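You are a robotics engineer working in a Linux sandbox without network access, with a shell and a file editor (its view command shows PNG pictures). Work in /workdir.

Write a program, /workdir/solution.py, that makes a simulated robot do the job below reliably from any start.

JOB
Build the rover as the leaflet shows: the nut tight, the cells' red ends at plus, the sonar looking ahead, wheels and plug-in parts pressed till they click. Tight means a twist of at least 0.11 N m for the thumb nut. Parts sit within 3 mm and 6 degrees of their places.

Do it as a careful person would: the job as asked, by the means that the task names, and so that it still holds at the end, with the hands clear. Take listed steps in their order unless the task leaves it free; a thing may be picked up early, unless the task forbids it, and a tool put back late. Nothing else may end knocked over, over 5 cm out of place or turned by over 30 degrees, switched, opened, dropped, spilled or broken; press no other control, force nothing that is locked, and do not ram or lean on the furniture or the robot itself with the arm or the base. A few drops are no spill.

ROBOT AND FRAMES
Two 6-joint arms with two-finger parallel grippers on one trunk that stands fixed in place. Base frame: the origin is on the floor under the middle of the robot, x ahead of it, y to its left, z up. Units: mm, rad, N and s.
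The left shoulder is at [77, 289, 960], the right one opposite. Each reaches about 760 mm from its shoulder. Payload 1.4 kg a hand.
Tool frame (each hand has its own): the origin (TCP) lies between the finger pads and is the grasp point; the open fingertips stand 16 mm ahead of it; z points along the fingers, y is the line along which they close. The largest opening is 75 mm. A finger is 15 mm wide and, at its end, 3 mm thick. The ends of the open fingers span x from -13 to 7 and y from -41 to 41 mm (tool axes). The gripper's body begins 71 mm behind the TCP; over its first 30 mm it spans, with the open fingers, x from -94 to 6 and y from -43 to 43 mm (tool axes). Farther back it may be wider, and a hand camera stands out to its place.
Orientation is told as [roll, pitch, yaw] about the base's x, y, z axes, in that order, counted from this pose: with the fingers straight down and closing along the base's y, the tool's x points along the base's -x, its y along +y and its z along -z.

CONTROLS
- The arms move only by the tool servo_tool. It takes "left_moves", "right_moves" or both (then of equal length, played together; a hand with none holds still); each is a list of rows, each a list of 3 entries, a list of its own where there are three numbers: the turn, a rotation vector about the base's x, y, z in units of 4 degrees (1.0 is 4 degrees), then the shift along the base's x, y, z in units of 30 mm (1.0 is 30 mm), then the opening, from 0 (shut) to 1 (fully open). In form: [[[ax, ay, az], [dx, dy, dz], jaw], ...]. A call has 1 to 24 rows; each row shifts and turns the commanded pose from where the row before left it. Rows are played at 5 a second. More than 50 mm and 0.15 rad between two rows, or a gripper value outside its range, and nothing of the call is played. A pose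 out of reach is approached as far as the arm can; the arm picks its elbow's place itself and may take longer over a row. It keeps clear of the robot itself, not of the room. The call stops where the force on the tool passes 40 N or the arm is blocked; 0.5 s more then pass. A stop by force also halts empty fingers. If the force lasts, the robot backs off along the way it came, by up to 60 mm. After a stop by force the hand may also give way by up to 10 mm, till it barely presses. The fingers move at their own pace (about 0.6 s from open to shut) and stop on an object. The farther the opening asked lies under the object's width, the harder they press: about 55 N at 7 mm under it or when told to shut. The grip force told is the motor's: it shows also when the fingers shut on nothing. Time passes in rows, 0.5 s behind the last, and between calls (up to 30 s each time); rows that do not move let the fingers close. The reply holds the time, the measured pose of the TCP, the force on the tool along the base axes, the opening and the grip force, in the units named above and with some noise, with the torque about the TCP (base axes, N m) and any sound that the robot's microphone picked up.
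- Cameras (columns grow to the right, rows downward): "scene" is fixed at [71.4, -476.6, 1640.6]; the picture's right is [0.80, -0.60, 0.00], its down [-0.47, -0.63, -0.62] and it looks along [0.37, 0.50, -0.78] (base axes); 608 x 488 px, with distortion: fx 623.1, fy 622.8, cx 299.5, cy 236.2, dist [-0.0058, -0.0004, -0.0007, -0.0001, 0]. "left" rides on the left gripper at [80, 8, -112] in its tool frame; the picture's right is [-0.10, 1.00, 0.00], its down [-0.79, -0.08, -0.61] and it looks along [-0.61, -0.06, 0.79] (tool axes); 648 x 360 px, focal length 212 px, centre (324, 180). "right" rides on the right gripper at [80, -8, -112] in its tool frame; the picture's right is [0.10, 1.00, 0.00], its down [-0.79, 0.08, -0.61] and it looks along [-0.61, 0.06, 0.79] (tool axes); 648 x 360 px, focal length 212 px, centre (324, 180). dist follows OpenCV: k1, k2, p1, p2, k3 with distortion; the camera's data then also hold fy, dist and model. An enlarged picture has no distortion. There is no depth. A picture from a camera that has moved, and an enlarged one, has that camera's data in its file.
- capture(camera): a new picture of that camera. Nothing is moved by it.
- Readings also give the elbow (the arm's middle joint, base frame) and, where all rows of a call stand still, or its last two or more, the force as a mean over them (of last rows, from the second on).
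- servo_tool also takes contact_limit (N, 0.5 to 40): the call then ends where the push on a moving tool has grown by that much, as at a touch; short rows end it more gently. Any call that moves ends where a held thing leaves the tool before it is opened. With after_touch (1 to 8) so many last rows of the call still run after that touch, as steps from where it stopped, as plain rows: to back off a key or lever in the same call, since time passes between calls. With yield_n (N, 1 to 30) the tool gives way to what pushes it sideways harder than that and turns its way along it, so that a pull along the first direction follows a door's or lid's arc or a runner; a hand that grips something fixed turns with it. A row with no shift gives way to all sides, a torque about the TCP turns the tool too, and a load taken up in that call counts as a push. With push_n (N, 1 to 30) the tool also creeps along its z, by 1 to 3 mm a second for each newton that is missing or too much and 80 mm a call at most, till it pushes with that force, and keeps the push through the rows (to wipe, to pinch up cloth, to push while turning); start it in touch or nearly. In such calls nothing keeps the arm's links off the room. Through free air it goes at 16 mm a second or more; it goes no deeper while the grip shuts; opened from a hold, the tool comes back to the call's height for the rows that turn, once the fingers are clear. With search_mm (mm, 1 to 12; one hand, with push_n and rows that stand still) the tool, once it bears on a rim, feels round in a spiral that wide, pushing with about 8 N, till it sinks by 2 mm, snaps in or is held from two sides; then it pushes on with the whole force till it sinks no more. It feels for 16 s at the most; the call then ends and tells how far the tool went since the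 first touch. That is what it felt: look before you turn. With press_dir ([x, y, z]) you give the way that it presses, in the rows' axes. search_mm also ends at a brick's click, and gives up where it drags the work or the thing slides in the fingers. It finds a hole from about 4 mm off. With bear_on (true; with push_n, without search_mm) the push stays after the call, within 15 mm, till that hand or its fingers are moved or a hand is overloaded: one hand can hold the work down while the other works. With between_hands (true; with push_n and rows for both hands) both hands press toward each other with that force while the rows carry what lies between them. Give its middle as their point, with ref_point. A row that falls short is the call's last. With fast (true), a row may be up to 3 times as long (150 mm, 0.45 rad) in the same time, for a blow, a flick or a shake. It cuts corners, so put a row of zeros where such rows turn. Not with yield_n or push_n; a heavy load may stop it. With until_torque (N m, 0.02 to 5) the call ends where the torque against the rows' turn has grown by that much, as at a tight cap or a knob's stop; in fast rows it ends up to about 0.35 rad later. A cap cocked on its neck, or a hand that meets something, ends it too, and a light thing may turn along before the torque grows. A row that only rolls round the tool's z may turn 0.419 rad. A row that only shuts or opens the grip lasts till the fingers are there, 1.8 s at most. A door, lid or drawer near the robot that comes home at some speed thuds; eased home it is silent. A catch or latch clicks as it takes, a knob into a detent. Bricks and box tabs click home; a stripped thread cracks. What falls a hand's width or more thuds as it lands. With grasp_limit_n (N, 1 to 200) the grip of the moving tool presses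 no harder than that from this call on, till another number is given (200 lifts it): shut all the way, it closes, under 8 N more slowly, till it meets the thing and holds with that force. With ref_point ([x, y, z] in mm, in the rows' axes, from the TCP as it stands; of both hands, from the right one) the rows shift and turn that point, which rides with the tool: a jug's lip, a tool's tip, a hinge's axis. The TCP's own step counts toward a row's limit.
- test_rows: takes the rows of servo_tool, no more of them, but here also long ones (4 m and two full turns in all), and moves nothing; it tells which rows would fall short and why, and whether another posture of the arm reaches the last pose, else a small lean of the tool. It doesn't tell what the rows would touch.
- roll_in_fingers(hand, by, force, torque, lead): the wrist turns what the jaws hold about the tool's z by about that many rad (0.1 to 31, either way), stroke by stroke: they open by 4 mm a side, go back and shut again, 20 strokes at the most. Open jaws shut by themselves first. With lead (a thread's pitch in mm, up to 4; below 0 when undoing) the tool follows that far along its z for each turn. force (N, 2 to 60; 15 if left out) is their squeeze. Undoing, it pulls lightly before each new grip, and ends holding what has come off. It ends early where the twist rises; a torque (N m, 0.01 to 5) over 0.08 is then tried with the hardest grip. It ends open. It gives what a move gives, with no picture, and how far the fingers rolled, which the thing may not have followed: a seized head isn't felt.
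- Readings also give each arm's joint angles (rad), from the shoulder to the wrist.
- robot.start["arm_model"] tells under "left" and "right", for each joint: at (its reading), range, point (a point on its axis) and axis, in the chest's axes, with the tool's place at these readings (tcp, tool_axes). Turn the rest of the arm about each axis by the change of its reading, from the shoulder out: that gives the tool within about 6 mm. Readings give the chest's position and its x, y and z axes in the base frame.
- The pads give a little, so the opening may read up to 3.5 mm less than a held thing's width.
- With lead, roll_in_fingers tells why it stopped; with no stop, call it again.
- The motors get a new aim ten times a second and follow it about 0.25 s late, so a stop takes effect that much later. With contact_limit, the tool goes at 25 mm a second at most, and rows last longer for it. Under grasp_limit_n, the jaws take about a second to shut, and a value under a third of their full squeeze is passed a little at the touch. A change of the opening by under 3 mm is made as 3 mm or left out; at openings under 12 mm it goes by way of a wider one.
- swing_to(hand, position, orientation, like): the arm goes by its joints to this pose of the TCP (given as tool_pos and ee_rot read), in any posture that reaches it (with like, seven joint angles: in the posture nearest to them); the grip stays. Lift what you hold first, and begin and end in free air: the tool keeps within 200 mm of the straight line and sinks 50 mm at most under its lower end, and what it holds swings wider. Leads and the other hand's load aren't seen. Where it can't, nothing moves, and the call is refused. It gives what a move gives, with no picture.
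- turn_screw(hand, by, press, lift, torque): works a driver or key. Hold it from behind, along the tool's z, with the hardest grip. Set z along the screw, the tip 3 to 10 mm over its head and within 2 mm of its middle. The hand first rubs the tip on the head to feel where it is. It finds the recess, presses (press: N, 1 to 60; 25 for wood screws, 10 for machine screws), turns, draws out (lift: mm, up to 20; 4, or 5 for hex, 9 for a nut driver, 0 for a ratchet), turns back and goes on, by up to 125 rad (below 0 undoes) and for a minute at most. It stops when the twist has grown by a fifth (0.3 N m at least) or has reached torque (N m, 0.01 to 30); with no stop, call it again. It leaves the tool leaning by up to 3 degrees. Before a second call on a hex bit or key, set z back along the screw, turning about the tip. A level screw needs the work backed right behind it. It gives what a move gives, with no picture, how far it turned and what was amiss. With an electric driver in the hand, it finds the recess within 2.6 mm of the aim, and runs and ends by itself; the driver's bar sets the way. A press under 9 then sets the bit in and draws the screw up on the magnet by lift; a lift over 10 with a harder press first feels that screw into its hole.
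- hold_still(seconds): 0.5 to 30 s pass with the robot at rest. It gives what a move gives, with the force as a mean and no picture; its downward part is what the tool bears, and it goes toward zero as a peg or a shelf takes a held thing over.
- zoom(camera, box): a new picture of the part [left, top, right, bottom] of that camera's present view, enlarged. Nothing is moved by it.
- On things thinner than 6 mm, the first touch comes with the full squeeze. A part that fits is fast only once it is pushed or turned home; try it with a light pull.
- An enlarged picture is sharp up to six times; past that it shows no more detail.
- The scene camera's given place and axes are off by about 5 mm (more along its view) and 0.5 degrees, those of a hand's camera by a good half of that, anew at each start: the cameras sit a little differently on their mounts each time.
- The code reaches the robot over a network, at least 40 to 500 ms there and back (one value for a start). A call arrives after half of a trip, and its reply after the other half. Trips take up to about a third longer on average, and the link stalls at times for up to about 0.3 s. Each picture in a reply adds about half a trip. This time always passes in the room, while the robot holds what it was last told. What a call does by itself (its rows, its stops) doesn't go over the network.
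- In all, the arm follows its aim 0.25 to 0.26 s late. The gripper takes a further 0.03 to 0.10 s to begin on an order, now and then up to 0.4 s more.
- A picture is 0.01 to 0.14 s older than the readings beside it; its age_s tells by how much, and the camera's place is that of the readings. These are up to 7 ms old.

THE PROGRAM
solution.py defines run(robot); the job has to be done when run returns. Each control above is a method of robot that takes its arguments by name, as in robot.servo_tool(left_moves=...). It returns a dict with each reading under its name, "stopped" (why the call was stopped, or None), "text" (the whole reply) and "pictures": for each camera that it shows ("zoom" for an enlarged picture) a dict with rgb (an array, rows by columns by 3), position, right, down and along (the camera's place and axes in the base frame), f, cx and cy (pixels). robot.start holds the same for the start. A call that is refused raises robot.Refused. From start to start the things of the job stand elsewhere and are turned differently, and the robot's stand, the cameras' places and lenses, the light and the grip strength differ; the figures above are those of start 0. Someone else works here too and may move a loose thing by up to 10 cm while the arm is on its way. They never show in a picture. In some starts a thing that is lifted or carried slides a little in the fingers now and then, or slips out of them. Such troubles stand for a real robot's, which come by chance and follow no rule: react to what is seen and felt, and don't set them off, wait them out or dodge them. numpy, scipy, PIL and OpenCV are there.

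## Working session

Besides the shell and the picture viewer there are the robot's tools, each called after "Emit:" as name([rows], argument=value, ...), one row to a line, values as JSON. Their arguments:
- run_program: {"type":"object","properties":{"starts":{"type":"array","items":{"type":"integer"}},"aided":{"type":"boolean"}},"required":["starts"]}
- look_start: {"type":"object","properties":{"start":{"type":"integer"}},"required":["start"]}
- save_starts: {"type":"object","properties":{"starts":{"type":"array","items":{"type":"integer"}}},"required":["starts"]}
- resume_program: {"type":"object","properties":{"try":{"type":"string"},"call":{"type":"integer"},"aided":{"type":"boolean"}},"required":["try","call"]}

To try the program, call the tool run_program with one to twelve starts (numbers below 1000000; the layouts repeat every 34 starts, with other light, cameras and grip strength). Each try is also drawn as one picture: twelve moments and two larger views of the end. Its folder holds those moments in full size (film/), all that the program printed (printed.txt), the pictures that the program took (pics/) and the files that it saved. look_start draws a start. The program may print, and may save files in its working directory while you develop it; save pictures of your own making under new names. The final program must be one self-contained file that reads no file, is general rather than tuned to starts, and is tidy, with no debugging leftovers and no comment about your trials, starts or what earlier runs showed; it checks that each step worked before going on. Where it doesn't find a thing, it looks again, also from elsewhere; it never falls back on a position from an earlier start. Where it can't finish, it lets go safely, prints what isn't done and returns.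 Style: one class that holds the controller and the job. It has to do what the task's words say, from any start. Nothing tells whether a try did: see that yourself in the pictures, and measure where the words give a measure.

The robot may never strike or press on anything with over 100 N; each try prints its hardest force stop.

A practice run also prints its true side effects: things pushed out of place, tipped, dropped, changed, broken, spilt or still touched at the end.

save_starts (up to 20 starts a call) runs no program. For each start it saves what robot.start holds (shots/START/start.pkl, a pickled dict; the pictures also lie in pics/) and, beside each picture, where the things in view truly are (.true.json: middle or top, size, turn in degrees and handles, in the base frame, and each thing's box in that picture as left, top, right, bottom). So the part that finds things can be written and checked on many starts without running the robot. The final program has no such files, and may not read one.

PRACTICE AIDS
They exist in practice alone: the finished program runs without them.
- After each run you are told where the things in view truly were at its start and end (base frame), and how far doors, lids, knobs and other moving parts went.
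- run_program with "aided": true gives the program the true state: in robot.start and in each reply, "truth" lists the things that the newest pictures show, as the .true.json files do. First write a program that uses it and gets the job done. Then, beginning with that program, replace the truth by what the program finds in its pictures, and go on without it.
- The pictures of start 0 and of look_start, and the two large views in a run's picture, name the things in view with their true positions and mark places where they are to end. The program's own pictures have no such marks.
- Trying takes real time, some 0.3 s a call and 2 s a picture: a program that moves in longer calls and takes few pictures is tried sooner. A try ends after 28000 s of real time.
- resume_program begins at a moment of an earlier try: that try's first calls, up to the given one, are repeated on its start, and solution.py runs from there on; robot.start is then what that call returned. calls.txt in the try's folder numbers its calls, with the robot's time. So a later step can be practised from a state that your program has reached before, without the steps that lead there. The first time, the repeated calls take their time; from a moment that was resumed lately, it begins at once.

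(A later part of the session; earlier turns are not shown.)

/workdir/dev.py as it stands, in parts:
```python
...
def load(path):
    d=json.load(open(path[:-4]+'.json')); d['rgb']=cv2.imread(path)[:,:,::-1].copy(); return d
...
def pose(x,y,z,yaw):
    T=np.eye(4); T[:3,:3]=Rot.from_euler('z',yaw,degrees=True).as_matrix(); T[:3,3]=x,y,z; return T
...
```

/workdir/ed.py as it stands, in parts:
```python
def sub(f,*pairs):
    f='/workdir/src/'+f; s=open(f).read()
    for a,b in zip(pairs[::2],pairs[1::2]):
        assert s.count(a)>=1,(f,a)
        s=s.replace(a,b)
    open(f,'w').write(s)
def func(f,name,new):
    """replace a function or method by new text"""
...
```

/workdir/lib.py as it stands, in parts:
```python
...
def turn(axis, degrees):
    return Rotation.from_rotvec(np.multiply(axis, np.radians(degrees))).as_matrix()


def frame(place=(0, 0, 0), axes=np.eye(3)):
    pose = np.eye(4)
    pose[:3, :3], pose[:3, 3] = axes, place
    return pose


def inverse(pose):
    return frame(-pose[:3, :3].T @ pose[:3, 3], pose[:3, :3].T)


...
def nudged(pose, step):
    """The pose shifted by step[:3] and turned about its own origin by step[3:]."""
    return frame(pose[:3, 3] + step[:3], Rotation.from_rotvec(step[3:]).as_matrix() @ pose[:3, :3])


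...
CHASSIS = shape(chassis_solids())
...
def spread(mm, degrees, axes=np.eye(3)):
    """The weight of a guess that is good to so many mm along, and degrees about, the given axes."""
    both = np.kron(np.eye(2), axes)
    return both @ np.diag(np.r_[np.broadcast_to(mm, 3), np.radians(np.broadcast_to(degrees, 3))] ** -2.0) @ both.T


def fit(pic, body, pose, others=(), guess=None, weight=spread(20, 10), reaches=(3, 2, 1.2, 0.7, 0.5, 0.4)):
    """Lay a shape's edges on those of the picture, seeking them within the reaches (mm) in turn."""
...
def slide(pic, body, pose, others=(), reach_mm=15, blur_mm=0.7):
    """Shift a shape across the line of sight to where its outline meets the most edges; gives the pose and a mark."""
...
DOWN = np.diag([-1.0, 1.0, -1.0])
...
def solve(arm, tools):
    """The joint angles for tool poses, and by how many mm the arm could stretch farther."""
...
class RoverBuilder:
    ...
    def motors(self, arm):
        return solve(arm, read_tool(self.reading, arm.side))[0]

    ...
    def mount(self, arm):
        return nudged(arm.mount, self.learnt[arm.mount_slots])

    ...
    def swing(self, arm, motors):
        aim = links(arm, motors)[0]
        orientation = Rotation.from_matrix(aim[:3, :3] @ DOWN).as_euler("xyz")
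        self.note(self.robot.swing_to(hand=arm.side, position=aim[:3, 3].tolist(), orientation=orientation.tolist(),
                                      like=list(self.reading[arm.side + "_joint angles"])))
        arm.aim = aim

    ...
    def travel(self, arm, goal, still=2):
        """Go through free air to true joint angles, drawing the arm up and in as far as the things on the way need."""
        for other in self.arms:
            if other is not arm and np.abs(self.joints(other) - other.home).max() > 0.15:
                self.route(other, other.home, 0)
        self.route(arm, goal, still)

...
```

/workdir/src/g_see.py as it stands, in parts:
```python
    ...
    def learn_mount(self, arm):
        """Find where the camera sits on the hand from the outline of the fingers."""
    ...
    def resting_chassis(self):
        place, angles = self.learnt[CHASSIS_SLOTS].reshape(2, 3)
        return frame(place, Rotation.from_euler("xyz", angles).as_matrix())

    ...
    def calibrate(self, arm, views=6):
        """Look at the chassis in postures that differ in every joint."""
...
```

```bash
cd /workdir && cat src/f_motion.py src/g_see.py
```

```text
# ---------------------------------------------------------------- the controller and the job

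STIFFNESS = np.array([80e3, 80e3, 80e3, 10e3, 10e3, 10e3])
FRICTION = np.array([[-0.004, -0.025, -0.014, -0.008, -0.007, -0.008], [0.004, 0.018, 0.008, 0.008, 0.008, 0.007]])
SLACK = np.array([-0.003, -0.0005, -0.0005, -0.0008, -0.0015, -0.0007])
SAG = np.array([0, 0.025, 0.025, 0.011, 0.009, 0])
CHASSIS_SLOTS = np.s_[48:54]
FOLDED = np.array([0.0, -0.1, 1.75, 1.25, 0.0, 0.0])
FULL_OPENING = 75.0


class Setback(Exception):
    """A step that did not work and may be tried again."""


class RoverBuilder:
    """Builds the rover with two soft arms, steering by the cameras on the hands."""

    def __init__(self, robot):
        self.robot, self.reading, self.heard = robot, dict(robot.start), ""
        self.arms = [arm_geometry(robot.start, side) for side in ("left", "right")]
        for k, (arm, side) in enumerate(zip(self.arms, ("left", "right"))):
            arm.side, arm.joint_slots, arm.mount_slots = side, np.s_[24 * k:24 * k + 18], np.s_[24 * k + 18:24 * k + 24]
            arm.aim, arm.opening, arm.load = read_tool(robot.start, side), FULL_OPENING, None
            arm.lens = picture(robot.start["pictures"][side])
            arm.mount = inverse(arm.aim) @ arm.lens.pose
            arm.lags = FRICTION.copy()
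            arm.home = FOLDED + (np.sign(arm.root[1]) * 0.75, 0, 0, 0, 0, 0)
        # What is learnt on the way: each arm's joint and camera errors, then the chassis's place and angles.
        self.learnt = np.r_[np.tile(np.r_[np.zeros(6), SLACK, SAG, np.zeros(6)], 2), np.zeros(6)]
        arm_doubt = np.r_[[0.05] * 6, [0.001] * 6, 0.6 * SAG, [3] * 3, [0.005] * 3]
        self.doubt = np.diag(np.r_[arm_doubt, arm_doubt, 100, 100, 100, 0.02, 0.02, 1] ** 2)
        self.chassis, self.parts, self.random = np.eye(4), [], np.random.default_rng(0)
        self.ground, self.bare = np.zeros(MAP_SHAPE, np.float32), np.zeros(MAP_SHAPE, bool)

    # ------------------------------------------------------------ where the hands are

    def motors(self, arm):
        return solve(arm, read_tool(self.reading, arm.side))[0]

    def lag(self, arm):
        return solve(arm, arm.aim)[0] - self.motors(arm)

    def bend(self, arm, angles, lag=np.zeros(6)):
        return bends(arm, angles, lag) @ self.learnt[arm.joint_slots]

    def joints(self, arm):
        """The true joint angles."""
        motors = self.motors(arm)
        return motors + self.bend(arm, motors, self.lag(arm))

    def tool(self, arm):
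        return links(arm, self.joints(arm))[0]

    def mount(self, arm):
        return nudged(arm.mount, self.learnt[arm.mount_slots])

    def width(self, arm):
        return self.reading[arm.side + "_width"]

    def force(self, arm):
        return np.array(self.reading.get(arm.side + "_mean force", self.reading[arm.side + "_wrist_force"]))

    def table(self):
        return self.learnt[CHASSIS_SLOTS][2]

    def feasible(self, arm, tools):
        """The true joint angles for tool poses, and how many rad they keep from the joints' ends and full stretch."""
        angles = solve(arm, tools)[0]
        motors = angles - self.learnt[arm.joint_slots][:6]
        room = np.minimum(motors - arm.limits[:, 0], arm.limits[:, 1] - motors).min(axis=-1)
        return angles, np.minimum(room, np.minimum(motors[..., 2], angles[..., 2]) - 0.25)

    # ------------------------------------------------------------ moving

    def note(self, reply):
        self.reading = reply
        self.heard += reply["text"].lower()

    def send(self, commands, still=0):
        """Play equally long lists of joint commands, given as (arm, list) pairs, and then rows that stand still."""
        rows = {}
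        for arm, angles in commands:
            allowed = np.clip(np.reshape(angles, (-1, 6)), arm.limits[:, 0] + 0.03, arm.limits[:, 1] - 0.03)
            allowed[:, 2] = np.maximum(allowed[:, 2], 0.15)
            aims = [arm.aim, *links(arm, allowed)[0]]
            rows[arm.side] = [gap(a, b) for a, b in zip(aims, aims[1:])] + [np.zeros(6)] * still
        steps = np.array(list(rows.values()))
        sizes = np.maximum(np.linalg.norm(steps[..., :3], axis=-1) / 48, np.linalg.norm(steps[..., 3:], axis=-1) / 0.145)
        cuts = np.maximum(1, np.ceil(sizes.max(axis=0))).astype(int)
        steps = np.repeat(steps / cuts[:, None], cuts, axis=1)
        for first in range(0, steps.shape[1], 24):
            moves = {}
            for (arm, _), part in zip(commands, steps[:, first:first + 24]):
                moves[arm.side + "_moves"] = [[(s[3:] / np.radians(4)).tolist(), (s[:3] / 30).tolist(),
                                               arm.opening / FULL_OPENING] for s in part]
                arm.aim = functools.reduce(nudged, part, arm.aim)
            self.note(self.robot.servo_tool(**moves))
            if self.reading["stopped"]:
                self.halted([arm for arm, _ in commands])

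    def halted(self, arms):
        reason = self.reading["stopped"]
        for arm in arms:
            self.free(arm)
        raise Setback(reason)

    def free(self, arm):
        """After a call that leaves the commanded pose unknown: rise into free air and command a known one."""
        for _ in range(4):
            low = read_tool(self.reading, arm.side)[2, 3]
            rise = [[[0, 0, 0], [0, 0, 0.5], arm.opening / FULL_OPENING]] * 4
            self.note(self.robot.servo_tool(**{arm.side + "_moves": rise}))
            if read_tool(self.reading, arm.side)[2, 3] > low + 30:
                break
        self.swing(arm, self.motors(arm))

    def swing(self, arm, motors):
        aim = links(arm, motors)[0]
        orientation = Rotation.from_matrix(aim[:3, :3] @ DOWN).as_euler("xyz")
        self.note(self.robot.swing_to(hand=arm.side, position=aim[:3, 3].tolist(), orientation=orientation.tolist(),
                                      like=list(self.reading[arm.side + "_joint angles"])))
        arm.aim = aim

    def commands(self, arm, path):
        """Commands that take the joints along a path of true angles, leading each by what its friction needs."""
        here, lag, result = self.joints(arm), self.lag(arm), []
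        for angles in path:
            moving = np.abs(angles - here) > 0.0008
            lag = np.where(moving, np.where(angles > here, arm.lags[1], arm.lags[0]), lag)
            here = np.where(moving, angles, here)
            result.append(here - self.bend(arm, here, lag) + lag)
        return result

    def straight(self, arm, goal, step):
        """True joint angles along the straight way to a tool pose, at most step mm apart."""
        start = self.tool(arm)
        way = gap(start, goal)
        n = int(max(np.linalg.norm(way[:3]) / step, np.linalg.norm(way[3:]) / 0.1)) + 1
        return solve(arm, np.array([nudged(start, way * (k + 1) / n) for k in range(n)]))[0]

    def follow(self, arm, path, still=2, touching=False):
        """Take the joints along a path; in free air, learn from where they stop how far they trail their commands."""
        before = np.vstack([self.joints(arm), path])[-4:]
        self.send([(arm, self.commands(arm, path))], still)
        if still and not touching:
            last, lag = before[-1] - before[0], self.lag(arm)
            for j in np.flatnonzero(np.abs(last) > 0.0008):
                way = int(last[j] > 0)
                arm.lags[way, j] = np.clip(lag[j], FRICTION[way, j] - 0.025, FRICTION[way, j] + 0.025)

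    def glide(self, arm, goal, step=12, still=2, touching=False):
        self.follow(arm, self.straight(arm, goal, step), still, touching)

    def settle(self, arm, goal, mm=0.7, step=12, point=TIP):
        """Go straight to a tool pose, then correct what friction leaves at a point of the tool.

        The joints move in small jerks, so each correction uses only those that do more good than harm.
        """
        if apart(self.tool(arm), goal)[0] > 4:
            self.glide(arm, goal, step)
        weights, choices = np.r_[1, 1, 0.4, 45, 45, 45], np.array(list(itertools.product((0, 1), repeat=6))[1:])
        for _ in range(8):
            angles = self.joints(arm)
            tool, joints, axes = links(arm, angles)
            miss = gap(tool @ frame(point), goal @ frame(point)) * weights
            if np.hypot(*miss[:2]) < mm and np.linalg.norm(miss[2:]) < 1.5 * mm:
                return
            effects = choices[:, None] * np.vstack([np.cross(axes, carry(tool, point) - joints).T, axes.T]) * weights[:, None]
            steps = np.linalg.pinv(effects) @ miss
            left = np.sum((miss - np.einsum("nij,nj->ni", effects, steps)) ** 2, axis=1)
            self.follow(arm, [angles + steps[np.argmin(left + np.sum((0.0018 * effects) ** 2, axis=(1, 2)))]])

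    def grip(self, arm, opening):
        still = 3 if abs(opening - self.width(arm)) < 15 else 5
        arm.opening = float(np.clip(opening, 0, FULL_OPENING))
        self.send([(arm, [])], still)

    def joint_path(self, arm, corners):
        """Joint angles through the corners, spaced so that each is one row from the last."""
        path = []
        for a, b in zip(corners, corners[1:]):
            tools = links(arm, np.linspace(a, b, 9))[0]
            mm, degrees = np.max([apart(p, q) for p, q in zip(tools, tools[1:])], axis=0) * 8
            path += list(np.linspace(a, b, int(max(mm / 40, degrees / 7.5)) + 2)[1:])

    def travel(self, arm, goal, still=2):
        """Go through free air to true joint angles, drawing the arm up and in as far as the things on the way need."""
        for other in self.arms:
            if other is not arm and np.abs(self.joints(other) - other.home).max() > 0.15:
                self.route(other, other.home, 0)
        self.route(arm, goal, still)

    def route(self, arm, goal, still):
        start, heights = self.joints(arm), grown(self.heights(), 14)
        points = np.vstack(hand_points(max(arm.opening, self.width(arm))))
        if arm.load:
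            points = np.vstack([points, carry(arm.load.held, arm.load.kind.shape.corners[::3])])

        def room(path):
            tools, joints, _ = links(arm, path)
            wrists = joints[:, 3:5] - 60 * Z
            return np.minimum(headroom(heights, tools, points), (wrists[..., 2] - heights[cells_of(wrists)]).min(axis=1))

        def drawn(angles, share):
            return angles + share * (FOLDED - angles) * (0, 1, 1, 1, share, 0)

        enough, best = min(20, room(np.array([start, goal])).min() - 2), None
        for share in (0, 0.1, 0.2, 0.35, 0.5, 0.75, 1):
            path = self.joint_path(arm, [start, drawn(start, share), drawn(goal, share), goal] if share else [start, goal])
            rooms = room(np.vstack([path, (path[1:] + path[:-1]) / 2]))
            mark = min(rooms.min() - enough, np.percentile(rooms, 40) - (20 if len(path) > 4 else enough))
            if best is None or mark > best[0]:
                best = mark, path
            if mark >= 0:
                break
        self.follow(arm, best[1], still)

    def lift(self, arm, mm):
        """Rise straight up, as far toward mm as the arm reaches."""
        tool = self.tool(arm)
        goals = np.array([shifted(tool, h * Z) for h in np.linspace(mm, 0.25 * mm, 4)])
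        self.glide(arm, goals[np.argmax(self.feasible(arm, goals)[1] > -0.05)], 10, 0)

    def pushing(self, arm, angles, point, force):
        """What to add to the commands for the hand to push with a force at a point."""
        _, joints, axes = links(arm, angles)
        return np.cross(axes, point - joints) @ force / STIFFNESS

    def heights(self, without=None):
        """A map of how high things stand."""
        heights = self.ground + np.float32(self.table())
        stamp(heights, CHASSIS, self.chassis)
        for part in self.parts:
            if part is not without and not any(arm.load is part for arm in self.arms):
                stamp(heights, part.kind.shape, self.pose_of(part))
        return heights

    def pose_of(self, part):
        return part.pose if part.seat is None else self.chassis @ part.seat

    # ------------------------------------------------------------ looking

    def photo(self, arm, point, span):
        """An enlarged picture that shows about span mm round a point."""
        camera = self.tool(arm) @ self.mount(arm)
        local = carry(inverse(camera), point)
        half = arm.lens.size / 2 / np.clip(arm.lens.size[1] * local[2] / (arm.lens.f * span), 1, 6)
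        middle = np.clip(pixels(arm.lens, local), half, arm.lens.size - half)
        return self.snap(arm, np.r_[middle - half, middle + half])

    def snap(self, arm, box):
        reply = self.robot.zoom(camera=arm.side, box=[int(round(side)) for side in box])
        self.reading = {**self.reading, **reply}
        pic = picture(reply["pictures"]["zoom"])
        pic.arm, pic.motors, pic.lag = arm, self.motors(arm), self.lag(arm)
        pic.fingers = finger_shape(round(self.width(arm) + (1.5 if arm.load else 0), 1))
        self.place_camera(pic)
        return pic

    def place_camera(self, pic):
        pic.joints = pic.motors + self.bend(pic.arm, pic.motors, pic.lag)
        pic.tool = links(pic.arm, pic.joints)[0]
        pic.pose = pic.tool @ self.mount(pic.arm)

    def scenery(self, pic, without=None):
        """All known things but one, with their poses in the camera's axes."""
        things = [(pic.fingers, pic.tool)] + ([] if without is CHASSIS else [(CHASSIS, self.chassis)])
        for part in self.parts:
            if part is not without:
                holder = next((arm for arm in self.arms if arm.load is part), None)
                things.append((part.kind.shape, self.tool(holder) @ part.held if holder else self.pose_of(part)))
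        return [(body, inverse(pic.pose) @ pose) for body, pose in things]

    def match(self, pic, body, pose, others, mm, degrees, axes=np.eye(3), seek=0.0):
        """Fit a shape that is guessed to within so many mm and degrees; seek is how far off in the picture it may be."""
        guess = inverse(pic.pose) @ pose
        start = slide(pic, body, guess, others, seek)[0] if seek else guess
        result = fit(pic, body, start, others, guess, spread(mm, degrees, pic.pose[:3, :3].T @ axes))
        result.local, result.pose = result.pose, pic.pose @ result.pose
        return result

    def update(self, residual, noise):
        """Kalman step on what is learnt; residual() gives what a measurement misses by, and the slopes of that."""
        prior = self.learnt.copy()
        for _ in range(4):
            miss, slopes_ = residual()
            miss, total = miss + slopes_ @ (self.learnt - prior), slopes_ @ self.doubt @ slopes_.T + noise
            gain = np.linalg.solve(total, slopes_ @ self.doubt).T
            self.learnt = prior + gain @ miss
        if miss @ np.linalg.solve(total, miss) > 45:
            self.learnt = prior
            return False
        self.doubt -= gain @ total @ gain.T
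        return True

    def learn_mount(self, arm):
        """Find where the camera sits on the hand from the outline of the fingers."""
        for _ in range(2):
            pic = self.photo(arm, carry(self.tool(arm), (0, 0, -12)), 85)
            seen = self.match(pic, pic.fingers, pic.tool, [], 4, 0.4, seek=9)
            if seen.score > 0.55:
                break
        else:
            return False
        mount, axes = inverse(seen.local), self.mount(arm)[:3, :3]
        lever = np.kron(np.eye(2), axes)
        lever[:3, 3:] = np.cross(axes.T, mount[:3, 3]).T
        noise = lever @ np.linalg.inv(seen.weight + spread(10, 2)) @ lever.T + np.linalg.inv(spread(0.2, 0.05))
        return self.update(lambda: (gap(self.mount(arm), mount), np.eye(54)[arm.mount_slots]), noise)

    def resting_chassis(self):
        place, angles = self.learnt[CHASSIS_SLOTS].reshape(2, 3)
        return frame(place, Rotation.from_euler("xyz", angles).as_matrix())

    def loosen_chassis(self, mm, degrees):
        self.doubt[[48, 49, 53], [48, 49, 53]] += np.array([mm, mm, np.radians(degrees)]) ** 2

    def learn_from_chassis(self, pic, seen):
        """The chassis lies flat on the table, so each sight of it tells how the arm's readings err."""
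        arm = pic.arm

        def joint_slopes(point):
            _, joints, axes = links(arm, pic.joints)
            return np.vstack([np.cross(axes, point - joints).T, axes.T])

        def residual():
            self.place_camera(pic)
            pose, slopes_, axes = pic.pose @ seen.local, np.zeros((6, 54)), pic.tool[:3, :3]
            slopes_[:, arm.joint_slots] = joint_slopes(pose[:3, 3]) @ bends(arm, pic.motors, pic.lag)
            slopes_[:, arm.mount_slots] = np.block([[axes, np.cross(axes.T, pose[:3, 3] - pic.pose[:3, 3]).T],
                                                    [np.zeros((3, 3)), axes]])
            resting = self.resting_chassis()
            slopes_[:, CHASSIS_SLOTS] = -np.eye(6)
            slopes_[3:, 51:53] = -resting[:3, :2]
            return gap(pose, resting), slopes_

        both, wobble = np.kron(np.eye(2), pic.pose[:3, :3]), 0.0012 * joint_slopes(seen.pose[:3, 3])
        noise = both @ np.linalg.inv(seen.weight / 2 + spread(50, 20)) @ both.T + wobble @ wobble.T
        noise += np.linalg.inv(spread(0.2, 0.05))
        if not self.update(residual, noise):
            self.loosen_chassis(100, 60)
            self.update(residual, noise)
        self.place_camera(pic)
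        self.chassis = pic.pose @ seen.local

    def see_chassis(self, pic, mm=3.0, degrees=1.0):
        others = self.scenery(pic, CHASSIS)
        seen = self.match(pic, CHASSIS, self.chassis, others, mm, degrees, seek=2.5 * mm)
        if seen.score > 0.6 and seen.count > 150:
            self.learn_from_chassis(pic, seen)
            return True
        return False

    def viewpoints(self, arm, target, near, far, count=4000):
        """Joint angles and camera poses, drawn at random, from which a point is seen clear of the fingers."""
        draw = self.random.uniform
        axes = Rotation.from_euler("ZYX", draw((-180, -50, -20), (180, 50, 20), (count, 3)), degrees=True).as_matrix() @ DOWN
        mount = self.mount(arm)
        sight = np.einsum("nij,nj->ni", axes @ mount[:3, :3], unit(draw((-0.3, -0.55, 1), (0.3, -0.3, 1), (count, 3))))
        tools = np.tile(np.eye(4), (count, 1, 1))
        tools[:, :3, :3], tools[:, :3, 3] = axes, target - sight * draw(near, far, (count, 1)) - axes @ mount[:3, 3]
        angles, room = self.feasible(arm, tools)
        good = (room > 0.2) & (sight[:, 2] < -0.3) & (tools[:, 0, 3] > 200) & (np.abs(angles[:, 0]) < 1.15)
        good[good] = headroom(grown(self.heights(), 20), tools[good], np.vstack(hand_points(FULL_OPENING))) > 30
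        return angles[good], tools[good] @ mount

    def calibrate(self, arm, views=6):
        """Look at the chassis in postures that differ in every joint."""
        taken, seen = [], 0
        for _ in range(views + 4):
            angles, cameras = self.viewpoints(arm, self.chassis[:3, 3], 220, 420)
            steep = unit(cameras[:, :3, 3] - self.chassis[:3, 3])[:, 2] > 0.55
            novelty = np.min([np.linalg.norm((angles - old) * (1, 1.5, 1, 1.5, 1.5, 0.6), axis=1) for old in taken]
                             or [-np.linalg.norm(angles - FOLDED, axis=1)], axis=0)
            taken.append(angles[np.argmax(np.minimum(novelty, 1.2) + 9 * steep - 0.2 * np.abs(angles - self.joints(arm)).max(axis=1))])
            self.travel(arm, taken[-1], 3)
            rough = np.sqrt(self.doubt[arm.joint_slots, arm.joint_slots][3, 3]) * 400 + 3
            seen += self.see_chassis(self.photo(arm, self.chassis[:3, 3], 260), rough, rough / 4)
            if seen == views:
                break
        return seen >= 3
```

```bash
cd /workdir && cat src/h_plan.py solution.py devbot.py build.py ed.py dev.py mont.py
```

```text
    # ------------------------------------------------------------ planning

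    def obstacles(self, without):
        heights = self.heights(without)
        return SimpleNamespace(close=grown(heights, 2), near=grown(heights, 6), wide=grown(heights, 14))

    def costs(self, arm, tools, opening, obstacles):
        """How awkward each tool pose is to come down to; endless where it is out of reach or meets something."""
        angles, room = self.feasible(arm, tools)
        above = tools.copy()
        above[:, 2, 3] += 30
        room = np.minimum(room, self.feasible(arm, above)[1] + 0.1)
        good = np.flatnonzero((room > 0.1) & (np.abs(angles[:, 0]) < 1.3) & (tools[:, 0, 3] > 180))
        ends, rest = hand_points(opening)
        good = good[headroom(obstacles.close, tools[good], ends) > 1]
        good = good[headroom(obstacles.near, tools[good], rest) > 4]
        wrists = links(arm, angles[good])[1][:, 3:5] - 60 * Z
        good = good[(wrists[..., 2] > obstacles.wide[cells_of(wrists)]).all(axis=1)]
        tight = ((headroom(obstacles.near, tools[good], ends) < 1) * 0.5
                 + np.clip(1 - headroom(obstacles.wide, tools[good], rest) / 15, 0, 1))
        costs = np.full(len(tools), np.inf)
        costs[good] = tight + 4 * np.maximum(0, 0.4 - room[good]) + 0.1 * np.abs(angles[good, 5])
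        return costs

    def free_spots(self, part, obstacles, count=16):
        """Places on bare table, well apart, where a part can be put down between two grips."""
        bare = self.bare & (obstacles.close < self.table() + 1)
        room = cv2.distanceTransform(bare.astype(np.uint8), cv2.DIST_L2, 3) * CELL_MM
        places = np.moveaxis(np.indices(MAP_SHAPE), 0, -1) * CELL_MM + MAP_CORNER
        reach = np.min([np.linalg.norm(places - arm.root[:2], axis=-1) for arm in self.arms], axis=0)
        merit = (np.minimum(room, 70) - 0.5 * np.maximum(0, np.abs(reach - 360) - 80)
                 - 0.1 * np.linalg.norm(places - self.chassis[:2, 3], axis=-1))
        merit[room < np.linalg.norm(part.kind.shape.corners, axis=1).max() + 14] = -np.inf
        spots = []
        while len(spots) < count and np.isfinite(merit.max()):
            best = np.unravel_index(merit.argmax(), MAP_SHAPE)
            spots.append((np.r_[places[best], self.table()], (70 - merit[best]) / 60))
            merit[np.linalg.norm(places - places[best], axis=-1) < 45] = -np.inf
        return spots

    def best_moves(self, kind, starts, goals, goal_costs, seating, obstacles, arms):
        """For each start pose, the cheapest way to take the part and bring it to one of the goal poses."""
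        takes, puts = (np.array([variants(kind, pose) for pose in poses]) for poses in (starts, goals))
        if not seating:
            puts = puts[:, :1]
        goal_costs, puts = np.repeat(goal_costs, puts.shape[1]), puts.reshape(-1, 4, 4)
        totals, moves = np.full(len(starts), np.inf), [None] * len(starts)
        for hold, arm in itertools.product(holds(kind, upward(starts[0]), upward(goals[0]), seating), arms):
            tools = takes @ hold.pose
            take = self.costs(arm, tools.reshape(-1, 4, 4), hold.width + 8, obstacles).reshape(takes.shape[:2])
            if np.isinf(take.min()):
                continue
            put = self.costs(arm, puts @ hold.pose, hold.width + 6, obstacles) + goal_costs
            tilting = (hold.tilts[0] / 45) ** 2 + (hold.tilts[1] / (14 if seating else 45)) ** 2
            cost = take.min(axis=1) + put.min() + tilting + hold.width / 100
            for k in np.flatnonzero(cost < totals):
                totals[k], moves[k] = cost[k], SimpleNamespace(
                    arm=arm, hold=hold, start=takes[k, take[k].argmin()], goal=puts[put.argmin()], seating=seating)
        return totals, moves

    def plan(self, part, seats):
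        """The first move of the shortest series that brings a part to a seat, putting it down on the way if need be."""
        kind, obstacles = part.kind, self.obstacles(part)
        spots = functools.lru_cache(None)(lambda: self.free_spots(part, obstacles))

        def onward(starts, stops):
            goals, costs = staged(stops) if stops else (np.array([self.chassis @ seat for seat in seats]), np.zeros(len(seats)))
            if not len(goals) or (not stops and upward(starts[0])[2] != 1):
                return np.full(len(starts), np.inf), [None] * len(starts)
            return self.best_moves(kind, starts, goals, costs, not stops, obstacles, self.arms)

        @functools.lru_cache(None)
        def staged(stops):
            up = kind.rests[stops[0]]
            turns = len(variants(kind, lying(kind, up, np.zeros(3), 0)))
            headings = np.arange(0, 360, 20)
            poses = np.array([lying(kind, up, spot, heading) for spot, _ in spots() for heading in headings])
            if not len(poses):
                return poses, np.zeros(0)
            distinct = max(1, len(headings) // turns) if len(headings) % turns == 0 or turns > len(headings) else len(headings)
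            costs = onward(poses.reshape(len(spots()), -1, 4, 4)[:, :distinct].reshape(-1, 4, 4), stops[1:])[0]
            costs = np.tile(costs.reshape(-1, distinct), len(headings) // distinct) + [[cost] for _, cost in spots()]
            return poses[np.isfinite(costs.ravel())], costs[np.isfinite(costs)]

        upright = next(k for k, rest in enumerate(kind.rests) if rest[2] == 1)
        best = np.inf, None
        for length in range(4):
            for stops in itertools.product(range(len(kind.rests)), repeat=length):
                ups = [upward(part.pose), *(kind.rests[k] for k in stops)]
                if (not stops or stops[-1] == upright) and all(a @ b >= 0 for a, b in zip(ups, ups[1:])):
                    (cost,), (move,) = onward(part.pose[None], stops)
                    if cost + 3 * length < best[0]:
                        best = cost + 3 * length, move
            if best[0] < 3 * length + 5:
                break
        return best[1]
import sys; sys.path.insert(0,'/workdir')
from devbot import *
def run(robot):
    t0=time.process_time(); b=RoverBuilder(robot); truth=robot.start['truth']; log=dict(truth=truth,survey=[],parts=[])
    ch=[t for t in truth if t['name']=='rover chassis'][0]
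    b.learnt[48:]=*ch['centre'][:2],740,0,0,np.radians(ch['yaw']); b.chassis=b.resting_chassis()
    b.ground[:]=100; b.ground[220:]=330
    for arm in b.arms: b.swing(arm,b.motors(arm))
    for arm in b.arms:
        sg=np.sign(arm.root[1])
        b.travel(arm,solve(arm,frame((300,sg*170,1030),turn(Y,-10)@DOWN))[0],3)
        ok=b.learn_mount(arm),b.calibrate(arm)
        for x,z,tilt in((270,1020,8),(330,1080,32)):
            T=frame((x,sg*170,z),turn(Y,-tilt)@DOWN)
            b.travel(arm,solve(arm,T)[0],3)
            for box in ([0,0,340,189],[308,0,648,189]): log['survey'].append(slim(b.snap(arm,box)))
            for t in truth:
                P=np.array(t['centre'])
                if P[1]*sg>0 and (P[0]>480)==(tilt>10): log['parts'].append((t,slim(b.photo(arm,P,110))))
        errs=[]
        for k in range(5):
            T=frame((330+20*k,sg*(170+k%2*9),900-k%3*7),turn(Z,3*k)@DOWN)
            if k==0: b.travel(arm,solve(arm,T)[0],0)
            c=b.reading['clock']; b.settle(arm,T,0.5); errs.append('%.1f/%.0fs'%(np.hypot(*gap(b.tool(arm)@frame(TIP),T@frame(TIP))[:2]),b.reading['clock']-c))
        print(ok,*errs)
    log['learnt']=b.learnt; log['chassis']=b.chassis; pickle.dump(log,open('log.pkl','wb')); print('yaw',ch['yaw'],(b.learnt[48:]-[*ch['centre'][:2],740,0,0,np.radians(ch['yaw'])])*[1,1,1,1e3,1e3,1e3],np.sqrt(np.diag(b.doubt))[51]*1e3)
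from lib import *
import pickle,time
np.set_printoptions(precision=2,suppress=True,linewidth=200)
def slim(pic):
    d=dict(vars(pic)); d['rgb']=pic.rgb.astype(np.uint8); d['arm']=pic.arm.side; d.pop('slopes',0); d['fingers']=None; return d
import glob
open('/workdir/lib.py','w').write(''.join(open(f).read() for f in sorted(glob.glob('/workdir/src/*.py'))))
def sub(f,*pairs):
    f='/workdir/src/'+f; s=open(f).read()
    for a,b in zip(pairs[::2],pairs[1::2]):
        assert s.count(a)>=1,(f,a)
        s=s.replace(a,b)
    open(f,'w').write(s)
def func(f,name,new):
    """replace a function or method by new text"""
    import re
    f='/workdir/src/'+f; s=open(f).read()
    m=re.search(r'^( *)(@.*\n *)?def %s\('%name,s,re.M); ind=len(m.group(1))
    e=re.compile(r'^ {0,%d}[^ \n]'%ind,re.M).search(s,s.index('\n',m.end())+1)
    end=e.start() if e else len(s); tail=s[m.start():end]; tail=tail[len(tail.rstrip('\n')):]
    open(f,'w').write(s[:m.start()]+(new.strip('\n')+tail if new.strip() else '')+s[end:])
import cv2, json, numpy as np
from scipy.spatial.transform import Rotation as Rot
def load(path):
    d=json.load(open(path[:-4]+'.json')); d['rgb']=cv2.imread(path)[:,:,::-1].copy(); return d
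def camT(p):
    T=np.eye(4); R=np.array([p['right'],p['down'],p['along']]).T
    u,s,vt=np.linalg.svd(R); T[:3,:3]=u@vt; T[:3,3]=p['position']; return T
def pose(x,y,z,yaw):
    T=np.eye(4); T[:3,:3]=Rot.from_euler('z',yaw,degrees=True).as_matrix(); T[:3,3]=x,y,z; return T
def proj(p,P,T=None):
    T=camT(p) if T is None else T
    d=(np.asarray(P,float)-T[:3,3])@T[:3,:3]
    return np.stack([p['cx']+p['f']*d[...,0]/d[...,2],p['cy']+p['f']*d[...,1]/d[...,2]],-1)
def rect(p,T,xr,yr,s,axes=(0,1),c=0,Tc=None):
    """picture on the plane (axes) of frame T at coordinate c of the third axis"""
    xs=np.arange(xr[0],xr[1],1/s); ys=np.arange(yr[1],yr[0],-1/s)
    X,Y=np.meshgrid(xs,ys); P=np.full(X.shape+(3,),float(c)); P[...,axes[0]]=X; P[...,axes[1]]=Y
    uv=proj(p,P@T[:3,:3].T+T[:3,3],Tc).astype(np.float32)-0.5
    return cv2.remap(p['rgb'],uv[...,0],uv[...,1],cv2.INTER_CUBIC)[:,:,::-1].copy()
def grid(im,xr,yr,s,step=10):
    o=im.copy()
    for x in np.arange(np.ceil(xr[0]/step)*step,xr[1],step):
        u=int(round((x-xr[0])*s)); cv2.line(o,(u,0),(u,im.shape[0]),(255,255,0),1); cv2.putText(im,'%d'%x,(u+2,12),0,0.4,(0,0,255),1); cv2.putText(o,'%d'%x,(u+2,12),0,0.4,(0,0,255),1)
    for y in np.arange(np.ceil(yr[0]/step)*step,yr[1],step):
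        v=int(round((yr[1]-y)*s)); cv2.line(o,(0,v),(im.shape[1],v),(255,255,0),1); cv2.putText(im,'%d'%y,(2,v-2),0,0.4,(0,0,255),1); cv2.putText(o,'%d'%y,(2,v-2),0,0.4,(0,0,255),1)
    return cv2.addWeighted(im,0.6,o,0.4,0)
def draw(pic,items,up=2,crop=None):
    import lib
    im=cv2.resize(np.clip(pic.rgb,0,255).astype(np.uint8)[:,:,::-1],None,fx=up,fy=up,interpolation=cv2.INTER_CUBIC)
    for k,(b,T) in enumerate(items):
        e=lib.edges_seen(pic,b,T,items[:k]+items[k+1:],most=3000)
        if not len(e.points): continue
        for (u,v),c in zip(lib.pixels(pic,lib.carry(T,e.points))*up,e.crease):
            cv2.circle(im,(int((u-.5)*16),int((v-.5)*16)),12,(255,255,0) if c else (255,0,255),-1,cv2.LINE_AA,4)
    return im
import cv2, numpy as np, sys
def mont(files, out, cols=3, w=None, labels=None):
    ims=[cv2.imread(f) if isinstance(f,str) else f for f in files]
    if w: ims=[cv2.resize(i,(w,int(i.shape[0]*w/i.shape[1])),interpolation=cv2.INTER_AREA) for i in ims]
    H=max(i.shape[0] for i in ims); W=max(i.shape[1] for i in ims)
    rows=(len(ims)+cols-1)//cols
    M=np.zeros((rows*H,cols*W,3),np.uint8)
    for k,i in enumerate(ims):
        i=i.copy()
        if labels: cv2.putText(i,str(labels[k]),(4,18),0,0.6,(0,255,255),2)
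        M[k//cols*H:k//cols*H+i.shape[0],k%cols*W:k%cols*W+i.shape[1]]=i
    cv2.imwrite(out,M)
if __name__=='__main__':
    mont(sys.argv[4:],sys.argv[1],int(sys.argv[2]),int(sys.argv[3]) or None,[f.split('/')[-1][:3] for f in sys.argv[4:]])
```

View /workdir/start0/pics/000_scene.png

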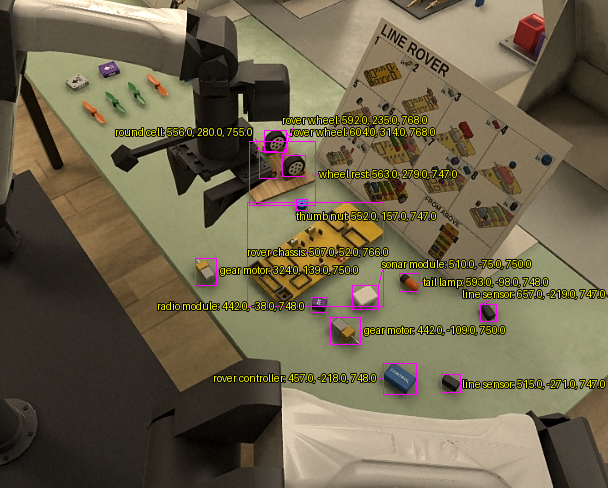

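```bash
cd /workdir && cat > tmp/a.py <<'E'
import sys; sys.path.insert(0,'/workdir')
from devbot import *
import glob
for f in sorted(glob.glob('runs/013_*/log.pkl')):
    L=pickle.load(open(f,'rb')); ch=[t for t in L['truth'] if t['name']=='rover chassis'][0]
    l=L['learnt']; R=Rotation.from_euler('xyz',l[51:54]).as_matrix()
    n=R[:,2]; 
    print(f[5:17], 'centre',np.array(ch['centre'][:2]),'err',l[48:51]-[*ch['centre'][:2],740],'normal',n[:2]*1e3,'yaw err %.1f'%(1e3*((l[53]-np.radians(ch['yaw'])+np.pi)%(2*np.pi)-np.pi)), 'off',l[:6]*1e3,l[24:30]*1e3)
E
python3 tmp/a.py; cat runs/013_start20/printed.txt; ls runs/013_start20 runs/013_start20/pics | head -80
```

```text
013_start0/l centre [507.  52.] err [-15.28  13.56  -7.67] normal [23.35  0.97] yaw err 32.8 off [ 37.96  11.26  19.95  52.92 -29.86   2.48] [ 25.01  14.44   3.21  -4.67  13.08 -20.27]
013_start12/ centre [488.  56.] err [ -3.36 -17.2   -5.64] normal [15.75 -3.25] yaw err -40.9 off [-44.57   2.85   1.21 -42.71  -1.46  37.77] [-56.64  12.08  16.25  39.89  44.92 -90.94]
013_start2/l centre [505.  75.] err [-4.24 13.76 -7.19] normal [19.23  3.14] yaw err 26.7 off [ 28.62  17.12   7.63  19.3   11.48 -16.81] [ 24.55  13.97  -4.04 -33.78   5.36  59.76]
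013_start20/ centre [495.   9.] err [-15.07  16.94   3.91] normal [ 8.55 -1.89] yaw err 49.7 off [ 44.91 -10.02  11.08 102.27 -31.76  29.5 ] [ 36.96 -21.05  12.9   -2.21  15.31  -2.79]
013_start26/ centre [458. -83.] err [-15.21  -9.53  -4.28] normal [17.75  2.3 ] yaw err -30.9 off [-22.72   8.93   1.3    8.37  -3.61  10.81] [-35.39   6.83  11.7   54.53  33.08   6.94]
013_start3/l centre [501. 201.] err [  1.21 -18.09  -1.98] normal [7.77 3.28] yaw err -42.4 off [-29.28  -2.63   2.24 -28.4  -30.2   22.01] [-36.31   3.35   4.61  55.68  -2.05 -16.32]
013_start31/ centre [448. -33.] err [-7.97  3.98 -7.18] normal [20.46 -2.31] yaw err 7.0 off [-6.95 22.21 -4.73 21.29 28.79 18.68] [ 34.12   7.41   8.18 -13.79 -52.38  13.69]
013_start5/l centre [435. -28.] err [-5.88  5.19 -2.96] normal [14.16 -1.69] yaw err 17.5 off [ 24.31   2.88   8.1   27.44 -27.95  24.53] [  9.77   0.46   8.36 -10.82   6.51  20.48]
(True, True) 0.5/7s 1.7/13s 0.2/8s 0.4/11s 0.5/8s
(True, False) 0.4/10s 0.1/6s 0.2/9s 0.3/6s 1.2/13s
yaw -96.0 [-15.07  16.94   3.91  -8.65   1.41  49.72] 5.507558998440748
runs/013_start20:
calls.txt
film
film.png
log.pkl
pics
printed.txt
solution.py

runs/013_start20/pics:
000_left.json
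000_left.png
000_right.json
000_right.png
000_scene.json
000_scene.png
006_zoom.json
006_zoom.png
008_zoom.json
008_zoom.png
011_zoom.json
011_zoom.png
013_zoom.json
013_zoom.png
016_zoom.json
016_zoom.png
018_zoom.json
018_zoom.png
021_zoom.json
021_zoom.png
024_zoom.json
024_zoom.png
025_zoom.json
025_zoom.png
026_zoom.json
026_zoom.png
027_zoom.json
027_zoom.png
028_zoom.json
028_zoom.png
030_zoom.json
030_zoom.png
032_zoom.json
032_zoom.png
033_zoom.json
033_zoom.png
034_zoom.json
034_zoom.png
035_zoom.json
035_zoom.png
036_zoom.json
036_zoom.png
037_zoom.json
037_zoom.png
038_zoom.json
038_zoom.png
082_zoom.json
082_zoom.png
085_zoom.json
085_zoom.png
087_zoom.json
087_zoom.png
090_zoom.json
090_zoom.png
092_zoom.json
092_zoom.png
095_zoom.json
095_zoom.png
097_zoom.json
097_zoom.png
099_zoom.json
099_zoom.png
102_zoom.json
102_zoom.png
106_zoom.json
106_zoom.png
108_zoom.json
108_zoom.png
112_zoom.json
112_zoom.png
```

```bash
cd /workdir && ls runs/013_start20/pics/*.png | sed -n '24,40p' | xargs python3 mont.py tmp/m.png 4 400; sed -n '78,112p' runs/013_start20/calls.txt | cut -c1-150
```

```text
78 121.8 s servo_tool
79 122.2 s zoom
80 124.6 s servo_tool
81 124.9 s zoom
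82 130.3 s servo_tool
83 130.7 s zoom
84 136.7 s servo_tool
85 138.6 s servo_tool
86 138.9 s zoom
87 141.5 s servo_tool
88 141.9 s zoom
89 147.9 s servo_tool
90 148.9 s servo_tool
91 149.3 s zoom
92 149.8 s zoom
93 150.4 s zoom
94 150.9 s zoom
95 151.4 s zoom
96 152.0 s zoom
97 154.6 s servo_tool
98 155.0 s zoom
99 155.5 s zoom
100 156.1 s zoom
101 156.6 s zoom
102 157.2 s zoom
103 159.6 s servo_tool
104 161.1 s servo_tool
105 162.6 s servo_tool
106 164.0 s servo_tool
107 165.5 s servo_tool
108 167.0 s servo_tool
109 168.4 s servo_tool
110 169.9 s servo_tool
111 171.6 s servo_tool
112 173.0 s servo_tool
```

View /workdir/tmp/m.png

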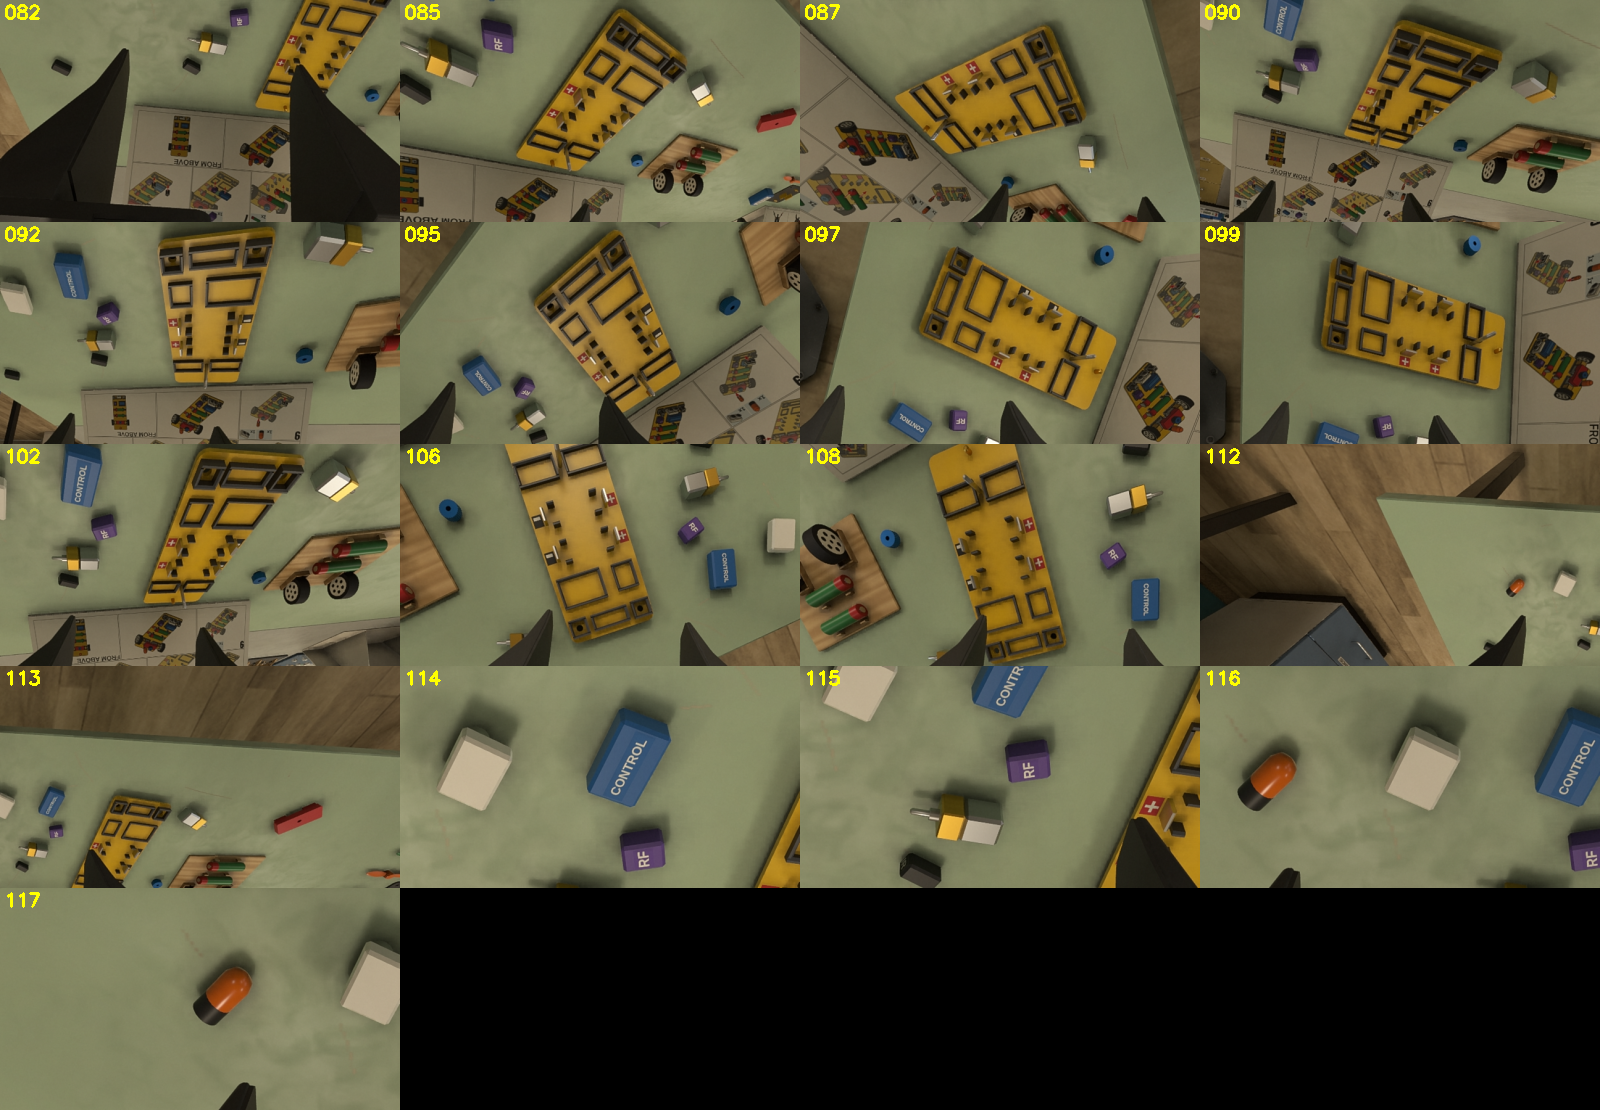

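```bash
cd /workdir && cat > tmp/e.py <<'E'
import sys; sys.path.insert(0,'/workdir')
from ed import *
func('g_see.py','match','''
    def match(self, pic, body, pose, others, mm, degrees, axes=np.eye(3), seek=0.0, turns=(0,)):
        """Fit a shape that is guessed to within so many mm and degrees.

        It is first sought up to seek mm off in the picture, with each of the turns about the vertical.
        """
        start = guess = inverse(pic.pose) @ pose
        if seek:
            tries = [slide(pic, body, inverse(pic.pose) @ nudged(pose, np.r_[0, 0, 0, np.radians(by) * Z]), others, seek,
                           max(0.7, seek / 35)) for by in turns]
            start = max(tries, key=lambda tried: tried[1])[0]
        reaches = (5, 3) * (degrees > 2 and body is CHASSIS) + (3, 2, 1.2, 0.7, 0.5, 0.4)
        result = fit(pic, body, start, others, guess, spread(mm, degrees, pic.pose[:3, :3].T @ axes), reaches)
        result.local, result.pose = result.pose, pic.pose @ result.pose
        return result
''')
sub('g_see.py','''seek=2.5 * mm)
        if seen.score''','''seek=2.5 * mm,
                          turns=3 * np.arange(-(degrees // 2), degrees // 2 + 1))
        if seen.score''')
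E
python3 tmp/e.py && python3 build.py && cat > solution.py <<'E'
import sys; sys.path.insert(0,'/workdir')
from devbot import *
class B(RoverBuilder):
    def learn_from_chassis(self,pic,seen):
        self.log.append(dict(arm=pic.arm.side,motors=pic.motors,lag=pic.lag,local=seen.local,weight=seen.weight,score=seen.score,other=[self.motors(a) for a in self.arms]))
        super().learn_from_chassis(pic,seen)
def run(robot):
    b=B(robot); b.log=[]; truth=robot.start['truth']
    ch=[t for t in truth if t['name']=='rover chassis'][0]
    b.learnt[48:]=*ch['centre'][:2],740,0,0,np.radians(ch['yaw']); b.chassis=b.resting_chassis()
    b.ground[:]=100; b.ground[220:]=330
    for arm in b.arms: b.swing(arm,b.motors(arm))
    mounts=[]
    for arm in b.arms:
        sg=np.sign(arm.root[1])
        b.travel(arm,solve(arm,frame((300,sg*170,1030),turn(Y,-10)@DOWN))[0],3)
        ok=b.learn_mount(arm); mounts.append(b.mount(arm)); n=b.reading['clock']; print(ok,b.calibrate(arm,16),len(b.log),b.reading['clock']-n)
    start={k:v for k,v in robot.start.items() if k!='pictures'}
    pickle.dump(dict(ch=ch,views=b.log,mounts=mounts,start=start,learnt=b.learnt),open('log.pkl','wb'))
E
echo ok
```

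```text
ok
```

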